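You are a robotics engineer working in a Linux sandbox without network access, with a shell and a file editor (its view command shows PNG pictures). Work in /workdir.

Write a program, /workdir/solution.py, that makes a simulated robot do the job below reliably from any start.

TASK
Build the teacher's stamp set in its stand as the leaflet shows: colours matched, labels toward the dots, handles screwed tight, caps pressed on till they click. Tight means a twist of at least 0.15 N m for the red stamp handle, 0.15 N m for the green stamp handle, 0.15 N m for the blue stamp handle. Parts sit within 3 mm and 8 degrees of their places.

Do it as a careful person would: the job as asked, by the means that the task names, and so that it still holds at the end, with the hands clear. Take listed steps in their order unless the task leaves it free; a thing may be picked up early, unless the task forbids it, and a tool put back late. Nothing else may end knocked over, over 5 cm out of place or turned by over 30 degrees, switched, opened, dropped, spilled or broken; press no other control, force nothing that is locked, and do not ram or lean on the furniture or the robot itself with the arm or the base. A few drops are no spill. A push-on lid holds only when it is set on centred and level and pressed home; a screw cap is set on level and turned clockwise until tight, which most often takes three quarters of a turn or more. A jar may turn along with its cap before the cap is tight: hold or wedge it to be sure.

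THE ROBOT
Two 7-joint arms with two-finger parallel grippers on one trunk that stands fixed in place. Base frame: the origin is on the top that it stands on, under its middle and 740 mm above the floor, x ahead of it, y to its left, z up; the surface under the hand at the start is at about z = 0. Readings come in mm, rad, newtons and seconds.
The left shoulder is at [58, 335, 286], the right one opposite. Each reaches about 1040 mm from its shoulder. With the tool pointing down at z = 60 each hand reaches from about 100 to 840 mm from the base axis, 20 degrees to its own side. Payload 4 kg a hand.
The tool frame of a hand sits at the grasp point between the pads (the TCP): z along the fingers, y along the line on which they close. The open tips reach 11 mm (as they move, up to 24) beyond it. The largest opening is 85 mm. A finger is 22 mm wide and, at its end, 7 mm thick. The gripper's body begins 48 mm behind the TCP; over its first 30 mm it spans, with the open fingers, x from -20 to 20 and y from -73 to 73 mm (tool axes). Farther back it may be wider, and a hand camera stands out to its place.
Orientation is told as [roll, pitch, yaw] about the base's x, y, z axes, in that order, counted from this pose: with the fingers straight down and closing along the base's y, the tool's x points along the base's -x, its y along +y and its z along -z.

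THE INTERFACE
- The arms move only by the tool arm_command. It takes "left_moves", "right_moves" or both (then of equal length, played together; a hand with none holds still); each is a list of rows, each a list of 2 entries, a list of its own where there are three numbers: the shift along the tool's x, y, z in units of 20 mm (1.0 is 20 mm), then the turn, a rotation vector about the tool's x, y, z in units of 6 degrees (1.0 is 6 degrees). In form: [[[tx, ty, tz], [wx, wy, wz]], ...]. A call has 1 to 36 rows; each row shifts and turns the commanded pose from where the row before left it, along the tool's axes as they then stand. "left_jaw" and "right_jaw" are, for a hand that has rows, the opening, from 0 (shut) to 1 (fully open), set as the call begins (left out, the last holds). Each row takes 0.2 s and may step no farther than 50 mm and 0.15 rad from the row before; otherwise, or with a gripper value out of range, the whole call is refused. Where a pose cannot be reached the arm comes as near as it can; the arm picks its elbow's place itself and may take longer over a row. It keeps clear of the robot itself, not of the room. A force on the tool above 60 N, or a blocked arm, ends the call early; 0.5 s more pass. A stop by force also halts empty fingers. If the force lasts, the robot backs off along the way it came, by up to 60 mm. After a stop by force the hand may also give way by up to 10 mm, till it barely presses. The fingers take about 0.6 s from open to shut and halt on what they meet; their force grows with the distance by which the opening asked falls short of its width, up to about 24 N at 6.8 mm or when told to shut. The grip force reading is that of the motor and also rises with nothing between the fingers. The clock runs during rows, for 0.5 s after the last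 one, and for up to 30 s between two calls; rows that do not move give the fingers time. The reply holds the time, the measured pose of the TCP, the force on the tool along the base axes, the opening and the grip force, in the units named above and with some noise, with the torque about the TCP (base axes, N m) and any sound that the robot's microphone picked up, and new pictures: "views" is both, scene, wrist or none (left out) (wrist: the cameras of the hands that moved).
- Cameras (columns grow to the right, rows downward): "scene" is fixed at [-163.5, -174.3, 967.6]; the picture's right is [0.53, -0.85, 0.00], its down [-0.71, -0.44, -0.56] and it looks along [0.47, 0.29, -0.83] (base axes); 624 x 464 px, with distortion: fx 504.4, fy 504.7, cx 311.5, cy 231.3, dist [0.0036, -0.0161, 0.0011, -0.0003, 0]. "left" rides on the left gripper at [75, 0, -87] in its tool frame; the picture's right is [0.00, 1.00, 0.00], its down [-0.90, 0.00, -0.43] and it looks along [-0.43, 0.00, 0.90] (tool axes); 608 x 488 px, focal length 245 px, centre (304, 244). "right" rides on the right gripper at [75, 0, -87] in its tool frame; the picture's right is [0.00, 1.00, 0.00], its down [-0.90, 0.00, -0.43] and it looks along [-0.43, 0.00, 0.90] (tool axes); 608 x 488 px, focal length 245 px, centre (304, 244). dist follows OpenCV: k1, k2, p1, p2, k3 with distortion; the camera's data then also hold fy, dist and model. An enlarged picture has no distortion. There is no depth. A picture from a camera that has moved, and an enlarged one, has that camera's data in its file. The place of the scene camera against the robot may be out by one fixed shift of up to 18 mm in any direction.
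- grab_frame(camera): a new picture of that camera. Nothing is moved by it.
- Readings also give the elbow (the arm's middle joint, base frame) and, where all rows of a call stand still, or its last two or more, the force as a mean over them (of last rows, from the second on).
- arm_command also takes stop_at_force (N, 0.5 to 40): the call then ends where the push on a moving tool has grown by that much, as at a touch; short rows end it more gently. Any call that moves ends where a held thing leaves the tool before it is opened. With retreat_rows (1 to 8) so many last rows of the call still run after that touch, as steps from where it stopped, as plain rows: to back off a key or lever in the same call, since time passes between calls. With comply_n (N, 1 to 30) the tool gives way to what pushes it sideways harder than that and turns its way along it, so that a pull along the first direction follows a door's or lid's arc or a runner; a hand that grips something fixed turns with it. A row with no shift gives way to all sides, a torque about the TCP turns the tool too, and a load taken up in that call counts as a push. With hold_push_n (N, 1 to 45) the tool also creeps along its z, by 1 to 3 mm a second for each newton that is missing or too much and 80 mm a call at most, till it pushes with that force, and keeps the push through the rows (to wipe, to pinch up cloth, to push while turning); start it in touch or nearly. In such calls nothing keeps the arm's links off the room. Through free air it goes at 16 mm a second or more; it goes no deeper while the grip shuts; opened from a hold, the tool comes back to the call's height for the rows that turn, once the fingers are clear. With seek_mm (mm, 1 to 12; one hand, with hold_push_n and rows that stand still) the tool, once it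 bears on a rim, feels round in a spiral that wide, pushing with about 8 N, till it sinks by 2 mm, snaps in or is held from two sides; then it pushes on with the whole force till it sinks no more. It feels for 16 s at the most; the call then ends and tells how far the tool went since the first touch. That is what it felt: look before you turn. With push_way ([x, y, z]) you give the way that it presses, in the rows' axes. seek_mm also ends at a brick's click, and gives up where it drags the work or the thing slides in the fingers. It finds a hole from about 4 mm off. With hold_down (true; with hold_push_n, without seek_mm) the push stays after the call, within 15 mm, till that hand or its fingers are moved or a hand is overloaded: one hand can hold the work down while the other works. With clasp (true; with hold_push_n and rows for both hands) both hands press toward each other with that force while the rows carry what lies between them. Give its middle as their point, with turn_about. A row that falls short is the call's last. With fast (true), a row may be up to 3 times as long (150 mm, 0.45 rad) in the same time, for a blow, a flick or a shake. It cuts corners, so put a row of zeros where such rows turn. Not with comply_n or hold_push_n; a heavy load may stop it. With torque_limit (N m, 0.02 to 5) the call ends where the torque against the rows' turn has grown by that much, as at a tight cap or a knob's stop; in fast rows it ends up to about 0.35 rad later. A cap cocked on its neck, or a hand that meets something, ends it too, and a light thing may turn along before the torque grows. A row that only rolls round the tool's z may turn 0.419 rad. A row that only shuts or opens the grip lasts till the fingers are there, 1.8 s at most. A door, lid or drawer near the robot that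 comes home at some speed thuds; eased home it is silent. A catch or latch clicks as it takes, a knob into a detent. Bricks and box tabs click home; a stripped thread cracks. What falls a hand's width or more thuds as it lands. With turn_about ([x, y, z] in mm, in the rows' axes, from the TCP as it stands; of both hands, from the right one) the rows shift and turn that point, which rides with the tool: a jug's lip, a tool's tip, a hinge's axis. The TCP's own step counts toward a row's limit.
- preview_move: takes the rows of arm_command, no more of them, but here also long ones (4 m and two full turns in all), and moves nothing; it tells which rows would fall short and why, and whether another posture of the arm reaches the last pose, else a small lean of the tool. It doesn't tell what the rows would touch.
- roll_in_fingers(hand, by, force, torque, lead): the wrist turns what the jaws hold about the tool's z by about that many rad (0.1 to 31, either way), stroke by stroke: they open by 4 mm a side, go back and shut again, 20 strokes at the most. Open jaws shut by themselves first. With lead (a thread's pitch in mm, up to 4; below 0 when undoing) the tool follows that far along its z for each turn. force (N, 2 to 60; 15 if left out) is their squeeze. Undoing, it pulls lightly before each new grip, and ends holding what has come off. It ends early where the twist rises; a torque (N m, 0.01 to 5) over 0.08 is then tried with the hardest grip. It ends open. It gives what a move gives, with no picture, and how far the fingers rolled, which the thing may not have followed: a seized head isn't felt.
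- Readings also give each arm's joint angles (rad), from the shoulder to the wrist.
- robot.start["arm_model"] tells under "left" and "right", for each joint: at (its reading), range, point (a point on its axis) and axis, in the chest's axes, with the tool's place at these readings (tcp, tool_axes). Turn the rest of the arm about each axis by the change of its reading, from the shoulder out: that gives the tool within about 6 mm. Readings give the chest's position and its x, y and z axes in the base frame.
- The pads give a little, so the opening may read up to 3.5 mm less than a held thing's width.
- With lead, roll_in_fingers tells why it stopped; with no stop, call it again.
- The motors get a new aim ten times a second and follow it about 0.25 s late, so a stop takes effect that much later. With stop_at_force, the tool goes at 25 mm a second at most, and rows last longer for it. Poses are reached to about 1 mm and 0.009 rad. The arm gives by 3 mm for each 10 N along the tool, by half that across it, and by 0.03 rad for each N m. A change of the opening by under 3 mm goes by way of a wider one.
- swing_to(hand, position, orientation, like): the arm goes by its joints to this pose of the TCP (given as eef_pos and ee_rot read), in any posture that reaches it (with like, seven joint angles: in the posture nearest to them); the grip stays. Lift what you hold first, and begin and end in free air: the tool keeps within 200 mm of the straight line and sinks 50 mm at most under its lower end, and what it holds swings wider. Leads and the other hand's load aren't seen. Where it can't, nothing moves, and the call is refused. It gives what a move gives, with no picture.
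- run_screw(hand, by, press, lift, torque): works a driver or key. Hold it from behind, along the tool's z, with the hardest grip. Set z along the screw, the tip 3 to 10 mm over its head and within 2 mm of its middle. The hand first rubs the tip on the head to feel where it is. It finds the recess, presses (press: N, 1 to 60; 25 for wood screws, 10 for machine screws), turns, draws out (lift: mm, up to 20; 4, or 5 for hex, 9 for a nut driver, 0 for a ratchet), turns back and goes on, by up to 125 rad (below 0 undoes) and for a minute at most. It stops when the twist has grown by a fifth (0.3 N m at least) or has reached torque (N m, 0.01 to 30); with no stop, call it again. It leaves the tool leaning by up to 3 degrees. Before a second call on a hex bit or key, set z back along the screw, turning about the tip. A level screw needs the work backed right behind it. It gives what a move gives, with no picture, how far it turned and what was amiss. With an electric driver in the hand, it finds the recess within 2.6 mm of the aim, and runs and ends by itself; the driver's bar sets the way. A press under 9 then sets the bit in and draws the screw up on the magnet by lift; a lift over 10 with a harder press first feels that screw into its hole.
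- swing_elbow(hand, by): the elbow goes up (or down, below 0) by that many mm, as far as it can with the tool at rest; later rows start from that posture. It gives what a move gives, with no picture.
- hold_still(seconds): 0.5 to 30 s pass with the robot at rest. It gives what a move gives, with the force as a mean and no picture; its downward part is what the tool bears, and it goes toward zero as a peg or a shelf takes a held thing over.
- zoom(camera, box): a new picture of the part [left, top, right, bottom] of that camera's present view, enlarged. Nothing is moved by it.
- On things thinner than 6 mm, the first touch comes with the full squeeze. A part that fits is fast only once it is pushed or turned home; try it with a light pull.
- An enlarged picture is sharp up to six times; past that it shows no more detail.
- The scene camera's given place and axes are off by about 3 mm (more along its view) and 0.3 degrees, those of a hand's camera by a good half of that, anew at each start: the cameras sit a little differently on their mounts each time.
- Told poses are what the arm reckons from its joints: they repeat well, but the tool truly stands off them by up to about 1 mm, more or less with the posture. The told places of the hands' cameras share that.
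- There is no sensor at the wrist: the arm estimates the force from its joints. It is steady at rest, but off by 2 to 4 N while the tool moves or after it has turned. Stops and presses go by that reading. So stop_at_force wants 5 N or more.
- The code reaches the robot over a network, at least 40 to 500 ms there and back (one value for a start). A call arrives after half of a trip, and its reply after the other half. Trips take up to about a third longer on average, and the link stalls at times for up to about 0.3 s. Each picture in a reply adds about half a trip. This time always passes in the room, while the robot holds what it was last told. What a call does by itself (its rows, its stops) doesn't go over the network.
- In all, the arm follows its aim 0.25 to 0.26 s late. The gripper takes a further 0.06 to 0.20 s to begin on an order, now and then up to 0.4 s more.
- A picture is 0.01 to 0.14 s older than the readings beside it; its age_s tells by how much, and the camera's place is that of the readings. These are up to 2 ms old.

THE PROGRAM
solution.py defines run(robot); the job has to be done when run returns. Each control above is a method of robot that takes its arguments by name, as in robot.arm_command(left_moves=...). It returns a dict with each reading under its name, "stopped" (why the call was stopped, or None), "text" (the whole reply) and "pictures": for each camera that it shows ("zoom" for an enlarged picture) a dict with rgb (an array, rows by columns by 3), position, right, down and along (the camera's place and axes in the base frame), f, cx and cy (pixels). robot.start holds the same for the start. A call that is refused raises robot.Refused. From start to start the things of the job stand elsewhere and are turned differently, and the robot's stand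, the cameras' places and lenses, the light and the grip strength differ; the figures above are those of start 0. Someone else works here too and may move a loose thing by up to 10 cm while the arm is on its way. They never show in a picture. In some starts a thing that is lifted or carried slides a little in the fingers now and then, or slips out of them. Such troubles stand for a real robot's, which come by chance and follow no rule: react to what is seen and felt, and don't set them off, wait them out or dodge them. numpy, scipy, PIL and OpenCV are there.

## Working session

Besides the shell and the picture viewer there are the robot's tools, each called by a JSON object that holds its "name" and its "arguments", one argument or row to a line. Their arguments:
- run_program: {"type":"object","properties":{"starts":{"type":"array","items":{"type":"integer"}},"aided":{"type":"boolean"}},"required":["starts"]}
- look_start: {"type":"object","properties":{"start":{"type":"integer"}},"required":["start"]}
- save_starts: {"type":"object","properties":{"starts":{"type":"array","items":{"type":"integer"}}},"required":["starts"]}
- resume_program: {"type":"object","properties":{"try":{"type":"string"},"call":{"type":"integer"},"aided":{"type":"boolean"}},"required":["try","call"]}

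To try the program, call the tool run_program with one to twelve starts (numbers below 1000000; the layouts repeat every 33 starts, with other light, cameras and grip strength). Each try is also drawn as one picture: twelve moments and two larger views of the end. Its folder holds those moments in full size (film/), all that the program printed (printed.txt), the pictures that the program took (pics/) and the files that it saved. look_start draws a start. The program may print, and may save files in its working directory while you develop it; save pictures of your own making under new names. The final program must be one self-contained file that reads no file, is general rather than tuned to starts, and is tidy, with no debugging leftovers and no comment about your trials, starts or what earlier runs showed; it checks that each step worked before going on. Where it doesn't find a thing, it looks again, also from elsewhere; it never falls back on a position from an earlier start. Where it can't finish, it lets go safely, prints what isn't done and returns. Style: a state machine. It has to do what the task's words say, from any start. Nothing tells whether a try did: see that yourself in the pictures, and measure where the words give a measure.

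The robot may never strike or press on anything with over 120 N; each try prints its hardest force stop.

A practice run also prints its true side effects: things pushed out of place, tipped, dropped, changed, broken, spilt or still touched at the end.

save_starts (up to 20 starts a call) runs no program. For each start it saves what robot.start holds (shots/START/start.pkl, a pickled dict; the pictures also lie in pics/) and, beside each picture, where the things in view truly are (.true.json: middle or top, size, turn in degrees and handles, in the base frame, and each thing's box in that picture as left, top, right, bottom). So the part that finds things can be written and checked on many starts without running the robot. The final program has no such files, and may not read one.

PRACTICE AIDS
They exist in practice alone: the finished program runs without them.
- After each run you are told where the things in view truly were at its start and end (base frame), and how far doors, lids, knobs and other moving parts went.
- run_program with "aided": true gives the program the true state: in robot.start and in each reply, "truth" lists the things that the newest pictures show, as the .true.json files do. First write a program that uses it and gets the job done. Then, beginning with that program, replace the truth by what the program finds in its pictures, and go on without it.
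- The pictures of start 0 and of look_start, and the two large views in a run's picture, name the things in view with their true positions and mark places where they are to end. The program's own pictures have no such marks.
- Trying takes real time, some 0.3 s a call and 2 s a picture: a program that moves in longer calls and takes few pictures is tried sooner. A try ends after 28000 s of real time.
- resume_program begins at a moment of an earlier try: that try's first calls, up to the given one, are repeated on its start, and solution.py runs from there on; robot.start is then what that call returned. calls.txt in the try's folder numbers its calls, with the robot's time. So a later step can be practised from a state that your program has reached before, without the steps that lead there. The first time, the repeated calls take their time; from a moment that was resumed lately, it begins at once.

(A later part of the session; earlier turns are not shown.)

```bash
cd /workdir && cat src/55_parts.py src/60_world.py
```

```text
# --------------------------------------------------------------------------------------------- finding the parts

def rings(*profile):
    """Points of a round solid, from pairs of height and radius."""
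    angles = np.linspace(0, 2 * np.pi, 32, endpoint=False)
    return np.array([(radius * np.cos(a), radius * np.sin(a), z) for z, radius in profile for a in angles])


def block(half_x, half_y, bottom, top):
    return corners((-half_x, -half_y, bottom), (half_x, half_y, top))


@dataclass(eq=False)
class Kind:
    """A kind of part. Its frame lies in the middle of its foot, with z up and x along its longer side."""
    name: str
    solids: list    # convex pieces
    painted: list   # those that show its colour
    round: bool
    area: float     # of its colour, seen from above
    waist: float    # height at which it is gripped
    bite: float     # how far the finger tips reach below the waist
    seat: float     # height of its foot when it is in its place
    rest: float     # the same before it is screwed or pressed home
    entry: float    # the same where it first meets what it goes into or onto
    turns: int      # in how many turns it fits its place

    @cached_property
    def points(self):
        return np.vstack(self.solids)

    @cached_property
    def middle(self):
        return np.vstack(self.painted).mean(axis=0)


HANDLE_SOLIDS = [rings((0, 11), (14, 8), (22, 8)), rings((22, 8), (30, 14.5), (44, 14.5), (46, 13)), rings((46, 8), (52, 8))]
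DIE = Kind("die", [block(22, 15, 0, 16), rings((16, 3), (41, 3))], [block(22, 15, 2, 16)], False, 1400, 13, 3, 22, 22, 30, 2)
MOUNT = Kind("mount", [block(26, 19, 0, 19)], [block(26, 19, 0, 19)], False, 2100, 12, 6, 34, 34, 63, 1)
HANDLE = Kind("handle", HANDLE_SOLIDS, HANDLE_SOLIDS, True, 900, 37, 9, 53, 56, 63, 16)
CAP = Kind("cap", [rings((0, 13), (12, 13))], [rings((0, 13), (12, 13))], True, 280, 7, 4, 99, 100, 105, 16)
PAD = Kind("ink pad", [block(24, 24, 0, 22)], [rings((22, 18))], False, 900, 15, 4, 22, 22, 30, 4)
RUBBER = block(21.5, 14.5, 0, 2)
DISCS = {CAP: rings((12, 11)), PAD: PAD.painted[0]}
WAYS = np.array([(np.cos(a), np.sin(a)) for a in np.linspace(0, 2 * np.pi, 32, endpoint=False)])


@dataclass(frozen=True)
class Part:
    colour: str
    kind: Kind

    def __str__(self):
        return self.kind.name if self.kind is PAD else f"{self.colour} {self.kind.name}"

    @property
    def painted(self):
        """The rubber of a die is red too."""
        return [RUBBER] + DIE.painted if self.kind is DIE and self.colour == "red" else self.kind.painted

    def faces(self, eye, sunk):
        """The outlines to trace from a point in the part's frame: solids, a colour, and the side that it is on."""
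        solids, colour = (PAD.solids, "dark") if self.kind is PAD else (self.painted, self.colour)
        faces = [([np.maximum(solid, [-np.inf, -np.inf, sunk]) for solid in solids if solid[:, 2].max() > sunk], colour, 1)]
        if self.kind in DISCS and unit(eye - DISCS[self.kind].mean(axis=0))[2] > 0.3:
            faces.append(([DISCS[self.kind]], self.colour, 1 if self.kind is PAD else -1))
        return faces

    def place(self, stand, height=None):
        return stand @ pose([*POCKETS[self.colour][0], self.kind.seat if height is None else height])


class Outline:
    """How far a patch of a picture reaches in each way; ways in which it is cut off don't count."""

    def __init__(self, view, patch, cut):
        self.view = view
        contours = cv2.findContours(patch.astype(np.uint8), cv2.RETR_EXTERNAL, cv2.CHAIN_APPROX_SIMPLE)[0]
        border = np.vstack(contours)[:, 0] if contours else np.zeros((1, 2))
        tips = border[(border @ WAYS.T).argmax(axis=0)]
        self.reach = (tips * WAYS).sum(axis=1) + 0.4
        self.free = ~view.lookup(cut, tips + 2.0 * WAYS, True) & bool(contours)
        self.middle = (border.min(axis=0) + border.max(axis=0)) / 2
        self.back = inverse(view.pose)

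    def misses(self, points):
        """By how many mm the patch reaches beyond the points."""
        local = apply(self.back, points)
        beyond = self.reach - (self.view.pixels(local) @ WAYS.T).max(axis=0)
        return beyond[self.free] * local[:, 2].mean() / self.view.f


def patches(mask, least, join):
    """The connected patches of a mask that have at least so many pixels; gaps up to a width are bridged."""
    count, labels = cv2.connectedComponents(cv2.dilate(mask.astype(np.uint8), np.ones((int(join) + 1,) * 2)))
    labels *= mask
    sizes = np.bincount(labels.ravel(), minlength=count)
    return [labels == label for label in range(1, count) if sizes[label] >= least]


def meeting_point(outlines):
    """The point nearest to the rays through the outlines' middles, and how far the farthest ray passes from it."""
    eyes = [outline.view.pose[:3, 3] for outline in outlines]
    rays = [unit(outline.view.rays(outline.middle)) for outline in outlines]
    across = [np.eye(3) - np.outer(ray, ray) for ray in rays]
    point = np.linalg.lstsq(sum(across), sum(A @ eye for A, eye in zip(across, eyes)), rcond=None)[0]
    return point, max(np.linalg.norm(A @ (point - eye)) for A, eye in zip(across, eyes))


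def matched_patches(views, colour):
    """Patches of one colour that show the same low thing in all pictures, each as its point and its outlines."""
    found = []
    for view in views:
        per_mm = view.f / view.pose[2, 3]
        found.append([Outline(view, patch, view.fingers)
                      for patch in patches(view.masks[colour] & ~view.fingers, 25 * per_mm ** 2, 3 * per_mm)])
    matches = []
    for first in found[0] if all(found) else []:
        def doubt(other):
            point, miss = meeting_point([first, other])
            return miss + 0.15 * max(0.0, abs(point[2] - 25.0) - 25.0)
        outlines = [first] + [min(others, key=doubt) for others in found[1:]]
        point, miss = meeting_point(outlines)
        if miss < 8.0 and -20.0 < point[2] < 125.0:
            matches.append((point, outlines))
    return matches


def fit_outlines(pairs, T, middle, spread, scale):
    """Moves a pose till points match outlines. Gives the pose and the misfit."""
    def residuals(x):
        now = nudged(T, x, middle)
        return np.concatenate([outline.misses(apply(now, points)) for outline, points in pairs])

    x = solve(residuals, spread, scale)
    misses = residuals(x)
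    return nudged(T, x, middle), np.mean(np.minimum(misses ** 2, 9.0)) ** 0.5 if len(misses) >= 12 else np.inf


def silhouette(view, T, solids):
    """Spots along the outline that convex solids make together in a picture, and the way out at each."""
    flats = [view.project(apply(T, solid)).astype(np.float32) for solid in solids]
    hulls = [cv2.convexHull(flat, returnPoints=False).ravel() for flat in flats]
    spots, outs = [], []
    for solid, flat, hull in zip(solids, flats, hulls):
        loop = np.append(hull, hull[0])
        walked = np.append(0.0, np.linalg.norm(np.diff(solid[loop], axis=0), axis=1).cumsum())
        side, share = np.divmod(np.interp(np.arange(0.5, walked[-1], 1.2), walked, np.arange(len(loop))), 1.0)
        start, end = loop[side.astype(int)], loop[side.astype(int) + 1]
        points, out = solid[start] + share[:, None] * (solid[end] - solid[start]), normals(flat[end] - flat[start])
        outside = [all(other is flat or cv2.pointPolygonTest(other[rim], tuple(pixel), False) < 0
                       for other, rim in zip(flats, hulls)) for pixel in view.project(apply(T, points)) + 0.5 * out]
        spots.append(points[outside])
        outs.append(out[outside])
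    return np.vstack(spots), np.vstack(outs)


def cross_part(view, T, width, hidden, solids, colour, side):
    """Seeks the outline of some solids, with a colour on the inner side (1) or on the outer side (-1)."""
    spots, outs = silhouette(view, T, solids)
    crossings = Crossings(view, T, spots, side * outs, width, hidden)
    light = ndimage.uniform_filter1d(crossings.colours.mean(axis=2), 5, axis=1)
    change = np.linalg.norm(np.gradient(crossings.colours, axis=1), axis=2) / np.sqrt(np.abs(light) + 0.1)
    painted = view.lookup(view.masks[colour], crossings.lines, False)
    return crossings.settle(change, change * (0.1 + np.roll(painted, 3, axis=1)) * (1.3 - np.roll(painted, -3, axis=1)), 0.02)


def trace(views, part, T, spread, widths, held=False, sunk=0.0):
    """Fits a part closely to its edges, free by a spread in the base's axes or, if it is held, in the tool's."""
    def seek(now, width):
        return [cross_part(view, now, width, view.fingers & (not held), *face) for view in views
                for face in part.faces(apply(inverse(now), view.pose[:3, 3]), sunk)]

    return fit_edges(seek, T, part.kind.middle, spread, widths, views[0].tool[:3, :3] if held else np.eye(3))


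def resting_turns(kind):
    """Orientations from which a fit reaches every way in which a part can lie."""
    def fan(pitch, roll, count, span):
        return [yawed(span * k / count) @ turn([roll, pitch, 0.0]) for k in range(count)]

    if kind is PAD:
        return fan(0, 0, 3, np.pi / 2)
    if kind is HANDLE:
        return fan(0, 0, 1, 0) + fan(1.4, 0, 6, 2 * np.pi)
    if kind is CAP:
        return fan(0, 0, 1, 0) + fan(0.6, 0, 4, 2 * np.pi)
    return fan(0, 0, 4, np.pi) + fan(np.pi / 2, 0, 2, np.pi) + fan(0, np.pi / 2, 3, np.pi)


def dark_body(view, label):
    """The outline of the ink pad's black box around the middle of its label."""
    near = view.drawn([label + rings((-22, 38), (0, 38))])
    return Outline(view, view.masks["dark"] & near, ~near | view.fingers)


def identify(point, outlines, colour):
    """The part and pose that explain some outlines best, and the share of its edges that the pictures show."""
    rough = []
    for kind in [PAD] if colour == "purple" else [DIE, MOUNT, HANDLE, CAP]:
        part = Part(colour, kind)
        pairs = [(outline, np.vstack(part.painted)) for outline in outlines]
        if kind is PAD:
            pairs += [(dark_body(outline.view, point), kind.points) for outline in outlines]
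        for rotation in resting_turns(kind):
            T, _ = fit_outlines(pairs, pose(point, rotation) @ pose(-kind.middle), kind.middle, [8] * 3 + [0.2] * 3, 2.0)
            T, misfit = fit_outlines(pairs, T, kind.middle, [5] * 3 + [0.2] * 3, 0.4)
            rough.append((misfit + 0.1 * max(0.0, -3.0 - apply(T, kind.points)[:, 2].min()), part, T))
    rough.sort(key=lambda result: result[0])
    views, results = [outline.view for outline in outlines], []
    for misfit, part, T in rough[:4]:
        T, share = trace(views, part, T, [4.0] * 3 + [0.2] * 3, (4.0, 2.5, 1.5, 1.0))
        results.append((share - 0.1 * misfit, part, T, share))
        if share > 0.8:
            break
    return max(results, key=lambda result: result[0])[1:]


def settled(views, part, T, share):
    """A fitted pose, made level if the pictures bear that out."""
    if tilt_of(T) > 0.2:
        return T
    level = nudged(T, np.append(np.zeros(3), swing(T[:3, 2], UP)), part.kind.middle)
    level, level_share = trace(views, part, level, [3.0, 3.0, 3.0, 1e-5, 1e-5, 0.1], (2.5, 1.5, 1.0))
    return level if level_share > share - 0.08 else T


def retrace(view, part, T):
    """Fits a part again where it was seen to lie."""
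    rock = 0.05 if tilt_of(T) > 0.01 else 1e-5
    return trace([view], part, T, [3.0, 3.0, 1.0, rock, rock, 0.05], (6.0, 3.0, 1.5, 0.8))


def trace_held(view, part, T):
    """Fits a part between the fingers, where it can slide and swing. Gives the pose and the share of its edges met."""
    spread = [4.0, 1.0, 4.0, 0.003, 0.1, 0.003]
    best = trace([view], part, T, spread, (3.0, 1.5, 0.8, 0.6), held=True)
    for x, z, pitch in itertools.product((0.0, -7.0, 7.0), (0.0, 7.0), (0.0, -0.3, 0.3)):
        if best[1] < 0.7:
            start = nudged(T, np.array([x, 0.0, z, 0.0, pitch, 0.0]), part.kind.waist * UP, view.tool[:3, :3])
            best = max(best, trace([view], part, start, spread, (6.0, 3.0, 1.5, 0.8, 0.6), held=True),
                       key=lambda result: result[1])
    return best


def label_side(view, part, T):
    """Which long side of a mount bears the printed label: -1 or 1 along its y, or 0 if the picture doesn't tell."""
    eye = apply(inverse(T), view.pose[:3, 3])
    side = np.sign(eye[1])
    pixels = view.project(apply(T, lattice((-18.0, 19.0 * side, 5.5), (18.0, 19.0 * side, 13.5), 0.5)))
    if unit(eye - [0.0, 19.0 * side, 9.5])[1] * side < 0.2 or view.lookup(view.fingers, pixels, True).any():
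        return 0
    painted = view.lookup(view.masks["faint " + part.colour], pixels, False).mean()
    dark, light = np.percentile(view.lookup(view.colours.mean(axis=2), pixels, 0.0), [4, 80])
    if painted < 0.5 and dark < 0.7 * light:
        return side
    return -side if painted > 0.85 and dark > 0.7 * light else 0


# ---------------------------------------------------------------------------------------- what is on the table

HIGHEST = 290.0
TALL = 65.0
MAP_CELL = 8.0
MAP = np.stack(np.broadcast_arrays(np.arange(-200.0, 1150.0, MAP_CELL)[:, None], np.arange(-900.0, 950.0, MAP_CELL), 0.0),
               axis=-1)


def balls(points, radius):
    """Obstacles are rows of x, y, z and a radius."""
    return np.column_stack([points, np.full(len(points), radius)])


def rod(start, end, radius):
    count = 2 + int(np.linalg.norm(np.subtract(end, start)) / (0.5 * radius))
    return balls(np.linspace(start, end, count), radius)


def thinned(points, cell, least):
    """The mean of the points in each cube that holds at least so many."""
    _, index, counts = np.unique(np.floor(points / cell), axis=0, return_inverse=True, return_counts=True)
    sums = np.column_stack([np.bincount(index.ravel(), points[:, axis], len(counts)) for axis in range(3)])
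    return (sums / counts[:, None])[counts >= least]


MAST = np.vstack([rod((0, 0, 0), (0, 0, 50), 50.0), rod((0, 0, 100), (-130, 0, 600), 30.0),
                  balls(lattice((-110, -18, 100), (58, 18, 100), 12.0), 12.0)])


class Leaflet:
    """The steep sheet among the tall points, filled up to a whole tent."""

    def __init__(self, points):
        self.frame, self.balls = None, np.zeros((0, 4))
        if len(points) < 200:
            return
        chance, on = np.random.default_rng(0), np.zeros(len(points), bool)
        for a, b, c in chance.choice(points, (400, 3)):
            normal = unit(np.cross(b - a, c - a))
            near = np.abs((points - a) @ normal) < 4.0
            if 0.15 < abs(normal[2]) < 0.7 and near.sum() > on.sum():
                on = near
        if on.sum() < 150:
            return
        middle = points[on].mean(axis=0)
        normal = np.linalg.svd(points[on] - middle, full_matrices=False)[2][2]
        normal *= np.sign(normal[2])
        back = -unit(normal * [1, 1, 0])
        self.slope = normal[2] / np.hypot(*normal[:2])
        self.frame = pose(middle - middle[2] * (UP + self.slope * back), np.column_stack([np.cross(back, UP), back, UP]))
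        along = np.sort(apply(inverse(self.frame), points[on])[:, 0])
        along = max(np.split(along, 1 + np.flatnonzero(np.diff(along) > 30.0)), key=len)
        self.ends = along[2] - 5.0, along[-3] + 5.0
        sheet = lattice((self.ends[0], 0, 0), (self.ends[1], 0, 270), 12.0)
        sheet[:, 1] = self.slope * sheet[:, 2]
        rear = lattice((self.ends[0], 270 * self.slope, 0), (self.ends[1], 200, 270), 25.0)
        self.balls = balls(apply(self.frame, np.vstack([sheet, rear])), 3.0)

    def covers(self, point):
        if self.frame is None:
            return False
        along, back, height = apply(inverse(self.frame), point)
        return self.ends[0] < along < self.ends[1] and (self.slope - 0.25) * height - 4.0 < back < 200.0


@dataclass(eq=False)
class Hint:
    """A low patch of colour that may be a part."""
    colour: str
    point: np.ndarray
    areas: list = field(default_factory=list)
    kind: Kind = None
    visits: int = 0


class World:
    """The table, the obstacles, the stand with what is in it, and hints to the loose parts."""

    def __init__(self):
        self.stand = None
        self.placed = []
        self.edges = np.zeros((0, 3))
        self.leaflet = Leaflet(self.edges)
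        self.seen = np.zeros(MAP.shape[:2], bool)
        self.table = np.zeros(MAP.shape[:2], bool)
        self.inland = np.zeros(MAP.shape[:2])
        self.hints = []

    def add_station(self, views):
        """Takes in three whole pictures from one station."""
        for view in views:
            self.seen |= ~view.lookup(view.fingers, view.project(MAP), True)
            self.table |= view.lookup(view.masks["table"] & ~view.fingers, view.project(MAP), False)
        self.measure_table()
        pixels, points = edge_points(views, HIGHEST)
        self.edges = np.vstack([self.edges, thinned(points[points[:, 2] > 4.0], 6.0, 3)])
        self.leaflet = Leaflet(self.edges[self.edges[:, 2] > 40.0])
        self.add_hints(views[0], pixels, points[:, 2])

    def measure_table(self):
        """Works out how far each spot lies inside the table's rim."""
        pieces = patches(ndimage.binary_opening(self.table, iterations=2), 1, 2)
        top = np.zeros(self.table.shape, np.uint8)
        if pieces:
            cv2.fillConvexPoly(top, cv2.convexHull(np.argwhere(max(pieces, key=np.sum))[:, ::-1].astype(np.int32)), 1)
        self.inland = MAP_CELL * (ndimage.distance_transform_edt(top) - ndimage.distance_transform_edt(1 - top))

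    def inside_rim(self, point):
        cell = np.clip(np.round((point[:2] - MAP[0, 0, :2]) / MAP_CELL).astype(int), 0, np.array(MAP.shape[:2]) - 1)
        return self.inland[tuple(cell)]

    def is_table(self, point, radius):
        """Whether most of a disc was seen to be table."""
        disc = np.linalg.norm(MAP[..., :2] - point[:2], axis=-1) < radius
        return self.table[disc].sum() > max(0.6 * self.seen[disc].sum(), 0.2 * disc.sum())

    def add_hints(self, view, pixels=np.zeros((0, 2), int), heights=np.zeros(0)):
        """Notes the coloured patches of a picture; the heights of some pixels may be known."""
        hidden = view.fingers | view.drawn(self.placed_solids(self.stand), 3)
        if not len(heights) and self.leaflet.frame is not None:
            hidden |= view.drawn([self.leaflet.balls[:, :3]])
        for colour in POCKETS:
            for patch in patches(view.masks["faint " + colour] & ~hidden, 6, 4):
                known = heights[cv2.dilate(patch.astype(np.uint8), np.ones((5, 5)))[pixels[:, 1], pixels[:, 0]] > 0]
                height = np.median(known) if len(known) > 5 else 12.0
                pixel = np.argwhere(patch).mean(axis=0)[::-1]
                point, ray = view.on_level(pixel, height), view.rays(pixel)
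                area = patch.sum() * (np.linalg.norm(point - view.pose[:3, 3]) / view.f) ** 2 / np.linalg.norm(ray) ** 3
                if -12.0 < height < 115.0 and 20.0 < area < 6000.0:
                    self.hint_at(colour, point).areas.append(area)

    def hint_at(self, colour, point):
        for hint in self.hints:
            if hint.colour == colour and np.linalg.norm((hint.point - point)[:2]) < 22.0:
                return hint
        self.hints.append(Hint(colour, point))
        return self.hints[-1]

    def may_be_loose(self, colour, point):
        """False for a patch that is a drawing on the leaflet, a dot, a part in its place, or off the table."""
        spots = [(*DOTS[colour], STAND_TOP)] if colour in DOTS else []
        spots += [(*POCKETS[colour][0], part.kind.seat + part.kind.middle[2]) for part in self.placed if part.colour == colour]
        local = apply(inverse(self.stand), point)
        return (all(np.linalg.norm(local - spot) > 12.0 for spot in spots)
                and not self.leaflet.covers(point) and self.inside_rim(point) > -30.0)

    def best_hint(self, part):
        """The hint at which a part is likeliest to be, or None."""
        def doubt(hint):
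            if hint.kind:
                return 1.2 * hint.visits + (-1.0 if hint.kind is part.kind else 4.0)
            size = abs(np.log(max(hint.areas) / part.kind.area)) if hint.areas else 0.8
            return 1.2 * hint.visits + size + 0.8 / max(len(hint.areas), 1)

        hints = [hint for hint in self.hints if hint.colour == part.colour and doubt(hint) < 3.9
                 and (hint.kind or self.may_be_loose(hint.colour, hint.point))]
        return min(hints, key=doubt, default=None)

    def on_stand(self, points, margin):
        return (np.abs(apply(inverse(self.stand), points)[..., :2]) < STAND_HALF + margin).all(axis=-1)

    def placed_solids(self, stand):
        return [apply(part.place(stand), solid) for part in self.placed for solid in part.kind.solids]

    def obstacles(self):
        """Everything fixed or tall, and the stand with the parts in it."""
        found = [MAST, self.leaflet.balls]
        tall = self.edges[self.edges[:, 2] > TALL]
        if self.stand is not None:
            tall = tall[~self.on_stand(tall, 5.0) | (tall[:, 2] > 130.0)]
            found.append(balls(apply(self.stand, lattice((*-STAND_HALF, STAND_TOP), (*STAND_HALF, STAND_TOP), 8.0)), 0.0))
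            for part in self.placed:
                for solid in part.kind.solids:
                    skin = solid if len(solid) > 8 else lattice(solid.min(axis=0), solid.max(axis=0), 9.0)
                    found.append(balls(apply(part.place(self.stand), skin), 0.5))
        return np.vstack(found + [balls(tall, 3.0)])
```

```bash
cd /workdir && cat src/70_plan.py; cat dev/log.py dev/rec.py; cat build.sh ev.py ol.py
```

```text
# ---------------------------------------------------------------------------------------------------- planning

CRUISE = 72.0
BACK_OFF = 45.0
MOST_LEAN = np.radians(56.0)
BOWS = [(0, 0, 0), (0, 0, 70), (0, 0, 150), (-110, 0, 0), (0, 110, 0), (0, -110, 0), (110, 0, 0), (0, 0, 250),
        (-110, 0, 150), (0, 110, 150), (0, -110, 150), (110, 0, 150), (0, -200, 80), (0, 200, 80), (0, 0, 330)]


def cheapest(options, extra_cost):
    """Yields options, given with their costs, from the cheapest on; the extra cost is worked out only where needed."""
    heap = [(cost, n, False, option) for n, (cost, option) in enumerate(options)]
    heapq.heapify(heap)
    while heap:
        cost, n, complete, option = heapq.heappop(heap)
        if complete:
            yield option
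        elif np.isfinite(more := extra_cost(option)):
            heapq.heappush(heap, (cost + more, n, True, option))


def hand_boxes(opening, load=None, slack=0.0, backward=0.0):
    """The room that a hand needs, also while it opens by some slack and backs off; load is points in the tool frame."""
    boxes = np.array(finger_boxes(opening + slack) + BODY_BOXES, float)
    boxes[:, 1, 2] += np.where(boxes[:, 1, 2] > -30.0, tip_reach(opening) - tip_reach(opening + slack), 0.0)
    boxes[boxes[:, 1, 2] < 0.0] += [[-4.0], [4.0]]
    boxes[:, 0, 2] -= backward
    return boxes if load is None else np.vstack([boxes, [[load.min(axis=0), load.max(axis=0)]]])


def lowest(T, boxes):
    return T[2, 3] + np.minimum(boxes[:, 0] * T[2, :3], boxes[:, 1] * T[2, :3]).sum(axis=1).min()


def gap_to_line(obstacles, start, end):
    offsets, line = obstacles[:, :3] - start, end - start
    share = np.clip(offsets @ line / (line @ line), 0.0, 1.0)
    return (np.linalg.norm(offsets - share[:, None] * line, axis=1) - obstacles[:, 3]).min()


def room(arm, T, boxes, obstacles):
    """The least gap between obstacles and a hand with its wrist and forearm."""
    local = apply(inverse(T), obstacles[:, :3])
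    reach = obstacles[:, 3:] + 30.0
    near = ((local > boxes[:, 0].min(axis=0) - reach) & (local < boxes[:, 1].max(axis=0) + reach)).all(axis=1)
    out = np.maximum(boxes[:, 0] - local[near, None], local[near, None] - boxes[:, 1])
    gaps = np.linalg.norm(np.maximum(out, 0.0), axis=2) + np.minimum(out.max(axis=2), 0.0) - obstacles[near, 3:]
    wrist, high = arm.wrist_of(T), obstacles[obstacles[:, 2] > 50.0]
    links = min(gap_to_line(high, T[:3, 3] - 170.0 * T[:3, 2], wrist), gap_to_line(high, wrist, arm.elbow_of(T)))
    return min(gaps.min(initial=30.0), links - LINK_RADIUS - 4.0)


def crowding(free, least, ample):
    """The cost of a gap."""
    return np.inf if free < least else 1.5 * max(0.0, ample - free) / ample


def backed(T, by):
    return T @ pose([0.0, 0.0, -by])


@dataclass(eq=False)
class Grasp:
    arm: Arm
    frame: np.ndarray  # the tool's pose in the part's frame
    width: float
    slack: float
    pitch: float


class Planner:
    """Chooses ways, viewpoints, grasps and places that the arms reach and that keep clear of everything."""

    def __init__(self, world, arms):
        self.world, self.arms = world, arms
        self.rests = {}
        self.chance = np.random.default_rng(1)

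    def other(self, arm):
        return self.arms[1 - self.arms.index(arm)]

    def surroundings(self, arm, as_it_stands=False):
        """The obstacles for an arm, with the other arm at rest or as it stands."""
        other = self.other(arm)
        T = other.pose if as_it_stands else self.rests[other]
        wrist, elbow = other.wrist_of(T), other.elbow_of(T)
        limbs = [rod(other.shoulder, elbow, 60.0), rod(elbow, wrist, 60.0), rod(wrist, T[:3, 3], 60.0),
                 balls(apply(T, [(75, 0, -110), (0, 45, -50), (0, -45, -50)]), 50.0)]
        columns = [rod(each.shoulder * [1, 1, 0], each.shoulder + 10.0 * UP, LINK_RADIUS) for each in self.arms]
        return np.vstack([self.world.obstacles()] + limbs + columns)

    def over_table(self, arm, T):
        """Whether the table goes on beyond a station, so that no wall is near."""
        outward = (T[1, 3] - arm.shoulder[1]) * arm.inward < 0.0
        return self.world.is_table(T[:3, 3] + ([0.0, -140.0 * arm.inward, 0.0] if outward else [140.0, 0.0, 0.0]), 90.0)

    def overhang(self, arm, T):
        """The cost of reaching out over the table's rim, where a wall may be."""
        inside = self.world.inside_rim
        return max(0.0, 60.0 - inside(arm.wrist_of(T)), 20.0 - inside(apply(T, arm.camera.mount[:3, 3]))) / 30.0

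    def choose_rests(self):
        for arm in self.arms:
            stations = [arm.station(np.radians(bearing), 340.0, 400.0, -np.pi / 2) for bearing in (-45, -25, -5, 10)]
            self.rests[arm] = next((T for T in stations if self.over_table(arm, T)), stations[-1])

    def lifted(self, T, boxes):
        """A pose raised above all loose things, and near the stand above the parts in it."""
        world, floor = self.world, CRUISE
        if world.placed and world.on_stand(T[:3, 3], 130.0):
            floor = max(part.kind.seat + part.kind.points[:, 2].max() for part in world.placed) + 12.0
        return shifted(T, UP * max(0.0, max(floor, CRUISE) - lowest(T, boxes)))

    def route(self, arm, goal, load=None, onward=()):
        """A clear way to a goal from which the arm can go on through some poses, or None."""
        boxes = hand_boxes(FULL_OPENING if load is None else arm.opening, load)
        obstacles = self.surroundings(arm, as_it_stands=True)
        start = self.lifted(arm.aim, boxes)
        least = min([14.0] + [room(arm, T, boxes, obstacles) - 3.0 for T in (start, goal)])
        previews = 0
        for bow in BOWS:
            path = [start] + [self.lifted(T, boxes) for T in arm.sweep(start, goal, np.array(bow, float))[:-1]] + [goal]
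            if all(room(arm, T, boxes, obstacles) >= least for T in path):
                if arm.in_reach(path + list(onward)):
                    return path
                previews += 1
                if previews == 3:
                    break
        return None

    def viewpoints(self, point, arms, slant, whim, wish=lambda arm, T: 0.0):
        """Arms and poses that show a point, at a slant (a tangent) from the tool's axis toward the fingers."""
        boxes, obstacles = hand_boxes(FULL_OPENING), {arm: self.surroundings(arm) for arm in arms}
        leans = [np.zeros(3)] + [size * np.array([np.cos(a), np.sin(a), 0.0])
                                 for size in (0.3, 0.6, 0.85) for a in np.arange(8) * np.pi / 4]
        options = []
        for arm, distance, lean, twist in itertools.product(arms, (230.0, 310.0, 410.0), leans, np.linspace(-2.1, 2.1, 9)):
            cost = distance / 130.0 + 2.5 * np.linalg.norm(lean) + 0.1 * abs(twist) + self.chance.uniform(0.0, whim)
            options.append((cost + 0.15 * abs(twist - arm.present_twist()), (arm, distance, lean, twist)))

        def placed(arm, distance, lean, twist):
            T = arm.joined(point + (distance - 87.0) * turn(lean) @ UP, lean, twist)
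            offset = arm.camera.mount[:3, 3] + distance * np.array([-slant, 0.0, 1.0])
            return pose(point - T[:3, :3] @ offset, T[:3, :3])

        def extra_cost(option):
            arm, T = option[0], placed(*option)
            cost = wish(arm, T) + self.overhang(arm, T) + sum(arm.strain(corner) for corner in triangle(T)) / 3
            if not np.isfinite(cost) or self.lifted(T, boxes)[2, 3] > T[2, 3]:
                return np.inf
            eye = apply(T, arm.camera.mount[:3, 3])
            sight = gap_to_line(obstacles[arm], eye, point + 70.0 * unit(eye - point))
            free = min(room(arm, corner, boxes, obstacles[arm]) for corner in triangle(T))
            return cost + crowding(free, 10.0, 25.0) + crowding(sight, 15.0, 45.0)

        return ((option[0], placed(*option)) for option in cheapest(options, extra_cost))

    def fitting(self, arm, part, frame, width, obstacles):
        """The cost and the pose in which an arm best sets a part into its place; frame is the tool in the part."""
        kind, results = part.kind, []
        boxes = hand_boxes(width, slack=8.0)
        for k in range(kind.turns):
            goal = part.place(self.world.stand) @ pose(rotation=yawed(2 * np.pi * k / kind.turns))
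            T = goal @ frame
            cost = arm.strain(T) + arm.strain(shifted(T, 100.0 * UP)) + 0.1 * abs(arm.split(T)[1])
            results.append((cost, (cost, goal)))

        def extra_cost(option):
            return crowding(room(arm, option[1] @ frame, boxes, obstacles), 0.0, 8.0)

        for cost, goal in cheapest([result for result in results if np.isfinite(result[0])], extra_cost):
            return cost + extra_cost((cost, goal)), goal
        return np.inf, None

    def fitting_obstacles(self, arm):
        """Those that matter when setting a part in: the stand's top is cleared by the depth of the grip."""
        obstacles = self.surroundings(arm)
        return obstacles[obstacles[:, 2] > STAND_TOP + 10.0]

    def grasps(self, part, P, clutter, active, least, whim):
        """Grasps of a part at a pose, the best first: those that set it in at once come before the others."""
        kind = part.kind
        obstacles = {arm: np.vstack([self.surroundings(arm), balls(clutter, 0.0)]) for arm in self.arms}
        at_stand = {arm: self.fitting_obstacles(arm) for arm in self.arms}
        ground = max(0.0, apply(P, kind.points)[:, 2].min()) if tilt_of(P) < 0.1 else 0.0
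        level = np.arctan2(P[2, 1], P[2, 0])
        azimuths = level + np.arange(24) * np.pi / 12 if kind.round else np.arange(4) * np.pi / 2
        options, fittings = [], {}
        for azimuth, pitch in itertools.product(azimuths, np.radians(np.arange(-135, 136, 15))):
            frame = pose(kind.waist * UP, yawed(azimuth) @ turn([0.0, pitch, 0.0]) @ TOOL_DOWN)
            rotation = (P @ frame)[:3, :3]
            lean = np.arccos(np.clip(-rotation[2, 2], -1.0, 1.0))
            if lean < MOST_LEAN and abs(rotation[2, 1]) < 0.6:
                width = np.ptp(kind.points @ frame[:3, 1])
                cost = 1.5 * lean + 2.0 * abs(rotation[2, 1]) + 3.0 * (abs(pitch) > 0.01) + 4.0 * (abs(pitch) > MOST_LEAN)
                for arm, shy, slack in itertools.product(self.arms, (0.0, 2.0, 4.0)[:2 if kind is DIE else 3], (14.0, 7.0)):
                    grasp = Grasp(arm, backed(frame, tip_reach(width) - kind.bite + shy), width, slack, pitch)
                    extra = 0.25 * shy + 0.4 * (slack < 10.0) + 0.3 * (arm is not active) + self.chance.uniform(0.0, whim)
                    options.append((cost + extra, (grasp, azimuth)))

        def extra_cost(option):
            grasp, azimuth = option
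            arm, T = grasp.arm, P @ grasp.frame
            boxes = hand_boxes(grasp.width, slack=grasp.slack)
            low = backed(T, BACK_OFF)
            high = self.lifted(low, boxes)
            cost = arm.strain(T) + arm.strain(high) + self.overhang(arm, T)
            if not np.isfinite(cost) or lowest(T, boxes) < ground + 1.5:
                return np.inf
            free = min(room(arm, T, hand_boxes(grasp.width, slack=grasp.slack, backward=BACK_OFF), obstacles[arm]),
                       room(arm, high, boxes, obstacles[arm]))
            cost += crowding(free, least, 7.0)
            if np.isfinite(cost) and abs(grasp.pitch) < 0.01:
                if (arm, azimuth) not in fittings:
                    fittings[arm, azimuth] = self.fitting(arm, part, grasp.frame, grasp.width, at_stand[arm])[0]
                cost += min(fittings[arm, azimuth], 4.0)
            return cost

        return (grasp for grasp, _ in cheapest(options, extra_cost))

    def spots(self, arm, part, grip):
        """Poses on the bare table for a held part, upright if that can be done, from which it can go to its place."""
        world, kind = self.world, part.kind
        free = world.table & ~world.on_stand(MAP, 10.0)
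        for hint in world.hints:
            free &= np.linalg.norm(MAP[..., :2] - hint.point[:2], axis=-1) > 30.0
        radii = ndimage.distance_transform_edt(ndimage.binary_closing(free))[::3, ::3] * MAP_CELL
        place = part.place(world.stand)[:3, 3]
        takers = [each for each in self.arms if np.isfinite(each.strain(each.joined(place + 40.0 * UP, np.zeros(3), 0.0)))]
        tool_up = -grip[2, :3]
        ups = [(0.0, UP)] + ([(4.0, unit(tool_up * [1, 1, 0]))] if tool_up[2] < 0.6 else [])
        options = []
        for spot, radius in zip(MAP[::3, ::3][radii > 35.0], radii[radii > 35.0]):
            cost = max(0.0, 70.0 - radius) / 20.0 + np.linalg.norm(spot - place) / 250.0 + max(0.0, 150.0 - spot[0]) / 60.0
            options += [(cost + extra, (spot, up, yaw)) for extra, up in ups if up @ tool_up > np.cos(MOST_LEAN + 0.1)
                        for yaw in np.arange(12) * np.pi / 6]
        boxes, obstacles = hand_boxes(arm.opening, slack=12.0, backward=BACK_OFF), self.surroundings(arm)
        obstacles = np.vstack([obstacles, balls(world.edges[world.edges[:, 2] > 10.0], 2.0)])
        next_costs = {}

        def placed(spot, up, yaw):
            rotation = yawed(yaw) @ turn(swing(up, UP))
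            return pose(spot - (rotation @ kind.middle) * [1, 1, 0] - UP * (kind.points @ rotation[2]).min(), rotation)

        def next_cost(spot):
            costs = [np.inf]
            for taker in takers:
                T = taker.joined(spot + 30.0 * UP, np.zeros(3), 0.0)
                costs.append(2.0 * taker.strain(T))
            return min(costs) + 2.0 * crowding(gap_to_line(obstacles[obstacles[:, 2] > TALL], spot, spot + 300.0 * UP), 60.0, 130.0)

        def extra_cost(option):
            key = tuple(option[0])
            if key not in next_costs:
                next_costs[key] = next_cost(option[0])
            if not np.isfinite(next_costs[key]):
                return np.inf
            T = placed(*option) @ inverse(grip)
            cost = next_costs[key] + arm.strain(T) + arm.strain(shifted(T, 90.0 * UP)) + 0.2 * gap(T, arm.pose)[1]
            if not np.isfinite(cost) or lowest(T, boxes[6:]) < 8.0:
                return np.inf
            return cost + crowding(room(arm, T, boxes, obstacles), 4.0, 15.0)

        return (placed(*option) for option in cheapest(options, extra_cost))


def triangle(T):
    """Three poses around one, for stereo."""
    return [T @ pose(offset) for offset in ((-36.0, 0.0, 0.0), (22.0, -34.0, 0.0), (22.0, 34.0, 0.0))]


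import traceback
TIME_CAP = 1500


def _f(T):
    return f"({T[0,3]:.1f},{T[1,3]:.1f},{T[2,3]:.1f} y{np.degrees(yaw_of(T)):.1f} t{np.degrees(tilt_of(T)):.1f})"


def _instrument(job, rec):
    g = globals(); out = open('log.txt', 'w', buffering=1); depth = [0]
    def now():
        for n, kw, r in rec.calls[::-1]:
            if 'clock' in r: return r['clock']
    job._now = now
    def L(*a): print(f"[{len(rec.calls)-1} {now():.0f}s]", *a, file=out)
    def true(part):
        name = 'stamp stand' if part is None else 'small ink pad' if part.kind is PAD else f"{part.colour} picture cap" if part.kind is CAP else f"{part.colour} stamp {part.kind.name}"
        for n, kw, r in rec.calls[::-1][:3]:
            for t in r.get('truth') or []:
                if t['name'] == name: return t
    def mid(part, T): return apply(T, [0, 0, 15 if part is None else part.kind.points[:, 2].max() / 2])
    def tr(part, T):
        t = true(part)
        return '' if t is None else f"ERR {np.round(mid(part, T) - t['centre'], 1)} true y{t.get('yaw')} t{t.get('tilt')}"
    def wrap(owner, name, show, quiet=False):
        f = owner[name] if isinstance(owner, dict) else getattr(owner, name)
        def w(*a, **k):
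            depth[0] += quiet
            try: r = f(*a, **k)
            finally: depth[0] -= quiet
            s = None if depth[0] else show(r, *a, **k)
            if s: L('  ', name, s)
            return r
        owner.__setitem__(name, w) if isinstance(owner, dict) else setattr(owner, name, w)
    def moved(v, part, A, B): return f"moved {np.round(v.tool[:3,:3].T @ (mid(part, B) - mid(part, A)), 1)} {np.degrees(gap(A, B)[1]):.1f}d"
    wrap(g, 'identify', lambda r, *a, **k: f"{r[0]} {_f(r[1])} q {r[2]:.2f} {tr(r[0], r[1])}", True)
    wrap(g, 'settled', lambda r, v, part, *a: f"{_f(r)} {tr(part, r)}", True)
    wrap(g, 'retrace', lambda r, v, part, T: f"{_f(r[0])} {moved(v, part, T, r[0])} q {r[1]:.2f} {tr(part, r[0])}", True)
    wrap(g, 'trace_held', lambda r, v, part, T: f"{_f(r[0])} {moved(v, part, T, r[0])} q {r[1]:.2f} {tr(part, r[0])}", True)
    wrap(g, 'trace', lambda r, v, part, T, *a, **k: f"{part} {_f(r[0])} {moved(v[0], part, T, r[0])} q {r[1]:.2f} {tr(part, r[0])}")
    wrap(g, 'fit_stand', lambda r, *a, **k: f"{_f(r[0])} q {r[1]:.2f} {tr(None, r[0])}" + (f" n {len(a[0])} fix {np.round(k['camera'].fix[:3,3],2)} {np.round(np.degrees(turn_vector(k['camera'].fix[:3,:3])),2)}" if k.get('camera') else ''))
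    wrap(g, 'label_side', lambda r, *a: f"{r}")
    wrap(World, 'add_station', lambda r, w, views: f"at {np.round(views[0].pose[:3,3])}")
    wrap(World, 'best_hint', lambda r, w, part: r and f"{np.round(r.point)} {np.round(r.areas)} {r.kind and r.kind.name} v{r.visits}")
    wrap(Arm, 'in_reach', lambda r, arm, path: '' if r else f"{arm.side} NO goal {np.round(path[-1][:3,3])} {rec.calls[-1][2]['text'][:260] if rec.calls[-1][0]=='preview_move' else 'refused'}")
    wrap(Planner, 'route', lambda r, p, arm, goal, *a: '' if r else f"{arm.side} NONE to {np.round(goal[:3,3])} lean {np.round(arm.split(goal)[0],2)} twist {arm.split(goal)[1]:.2f}")
    def mv(r, arm, path=(), **k):
        rep = rec.calls[-1][2]
        if r and not any(x in k for x in ('stop_at_force', 'hold_push_n')) and k.get('opening') != 0.0 and 'heard' not in rep['text']: return ''
        foot = ''
        if job.grip is not None:
            foot = f"foot {np.round(job.held()[:3,3],1)} "
            if job.goal is not None and np.linalg.norm((job.held() - job.goal)[:2, 3]) < 20:
                d = job.held()[:3, 3] - job.goal[:3, 3]; foot = f"togoal {np.round(arm.pose[:3,:3].T @ (d * [1,1,0]), 1)[:2]} h {job.held()[2,3] - job.world.stand[2,3]:.1f} "
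        tag = ' '.join(f"{a[:4]}={b}" for a, b in k.items() if a not in ('step', 'still') and b is not None)
        return (f"{arm.side[0]} {'' if r else 'X '}{tag} at {np.round(arm.pose[:3,3],1)} " + (f"off {np.round(arm.pose[:3,3]-path[-1][:3,3],1)} " if len(path) else '') +
                f"w {arm.opening} F {rep[arm.side+'_contact_force']} " + foot + f"{(arm.stopped or '').split('hand): ')[-1][:50]} {[l for l in rep['text'].splitlines() if 'heard' in l] or ''}")
    wrap(Arm, 'move', mv)
    wrap(Arm, 'roll', lambda r, arm, *a, **k: f"{r} {arm.stopped} strokes {rec.calls[-1][2].get('strokes')} at {np.round(arm.pose[:3,3],1)}")
    return L


def run(robot):
    rec = Rec(robot); job = Job(rec); L = _instrument(job, rec)
    state = job.survey
    try:
        while state:
            L(state.__name__.upper(), job.part or '', job.arm.side if job.arm else '', f"cpu {time.process_time():.0f} real {time.time()-rec.t0:.0f}")
            state = HOOK(job, state) or state
            state = state()
            if job._now() > TIME_CAP and state and job.grip is None: state = job.finish; globals()['TIME_CAP'] = 1e9
        L('END', f"real {time.time()-rec.t0:.0f}")
    except Exception:
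        L(traceback.format_exc()); print('CRASH', traceback.format_exc()[-300:])
    rec.dump()


def HOOK(job, state):
    return None


import pickle, sys, time


class Rec:
    """dev: records every call and reply"""
    def __init__(s, robot):
        s.r = robot; s.start = robot.start; s.Refused = robot.Refused; s.calls = []; s.t0 = time.time()
        s.calls.append(('start', {}, s.slim(robot.start)))
    def slim(s, rep):
        d = dict(rep); d['pictures'] = {k: {a: b for a, b in v.items() if a != 'rgb'} for k, v in rep.get('pictures', {}).items()}
        return d
    def __getattr__(s, name):
        f = getattr(s.r, name)
        def g(**kw):
            t = time.time(); rep = f(**kw)
            d = s.slim(rep); d['real'] = time.time() - t
            s.calls.append((name, kw, d)); return rep
        return g
    def dump(s):
        pickle.dump(s.calls, open('calls.pkl', 'wb'))
#!/bin/bash
cd /workdir
cat src/*.py > main.py
if [ "$1" = dev ]; then cat main.py dev/rec.py dev/$2.py > solution.py; else cp main.py solution.py; fi
python3 -c "import ast;ast.parse(open('solution.py').read())"
from ol import *
from main import *
import re,time
nocover=lambda v,s:[]
def loadrun(d,a=42,b=71):
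    V,cams,truth,calls=run_views(d)
    for c in cams.values():
        c.tables+= [M.table_colour(v.rgb) for v in V if v.camera is c and not v.zoomed and v.call<a]
    t=V[12].truth['stamp stand']; stand=pose([*t['centre'][:2],0],yawed(np.radians(t['yaw'])))
    for s,c in cams.items():
        vs=[v for v in V if v.camera is c and not v.zoomed and a<v.call<b]
        st,q=fit_stand(vs,stand,nocover,(9,6,4,3,2,1.5),camera=c)
        print(s,len(vs),np.round(st[:2,3],1),round(np.degrees(yaw_of(st)),1),t['centre'],round(q,2),np.round(c.fix[:3,3],2),np.round(np.degrees(turn_vector(c.fix[:3,:3])),2))
    return V,cams,truth,calls
KN={'die':DIE,'mount':MOUNT,'handle':HANDLE,'cap':CAP,'pad':PAD}
def tname(p): return 'small ink pad' if p.kind is PAD else f"{p.colour} picture cap" if p.kind is CAP else f"{p.colour} stamp {p.kind.name}"
def tpose(v,p):
    t=v.truth[tname(p)]; return pose([*t['centre'][:2],t['foot_top_z'][0]],yawed(np.radians(t['yaw']))),t
def mid(part,T): return apply(T,[0,0,part.kind.points[:,2].max()/2])
"""offline loader"""
import pickle,glob,os,json,numpy as np,cv2,subprocess
from dv import load,save
import main as M
def run_views(d):
    calls=pickle.load(open(d+'/calls.pkl','rb'))
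    st=calls[0][2]; cams={}
    def tool(r,s): return M.pose(r[s+'_eef_pos'],M.Rotation.from_euler('xyz',r[s+'_ee_rot']).as_matrix()@M.TOOL_DOWN)
    for s in ('left','right'): cams[s]=M.Camera(load(f'{d}/pics/000_{s}.png'),tool(st,s))
    files=sorted((f for f in glob.glob(d+'/pics/*.png') if not os.path.basename(f).startswith('000')),key=lambda f:int(os.path.basename(f).split('_')[0]))
    out=[]; k=0; op={s:st[s+'_opening'] for s in cams}; truth={}
    for t in st.get('truth',[]):
        if 'yaw' in t: truth[t['name']]=t
    for i,(n,kw,r) in enumerate(calls[1:],1):
        for s in cams: op[s]=r.get(s+'_opening',op[s])
        for t in r.get('truth',[]) or []:
            if 'yaw' in t: truth[t['name']]=t
        for name in r['pictures']:
            f=files[k]; k+=1
            s=kw['camera'] if name=='zoom' else name
            p=load(f); v=M.View(p,cams[s],op[s]); v.side=s; v.zoomed=name=='zoom'; v.file=f; v.call=i; v.truth=dict(truth); out.append(v)
    return out,cams,truth,calls
```

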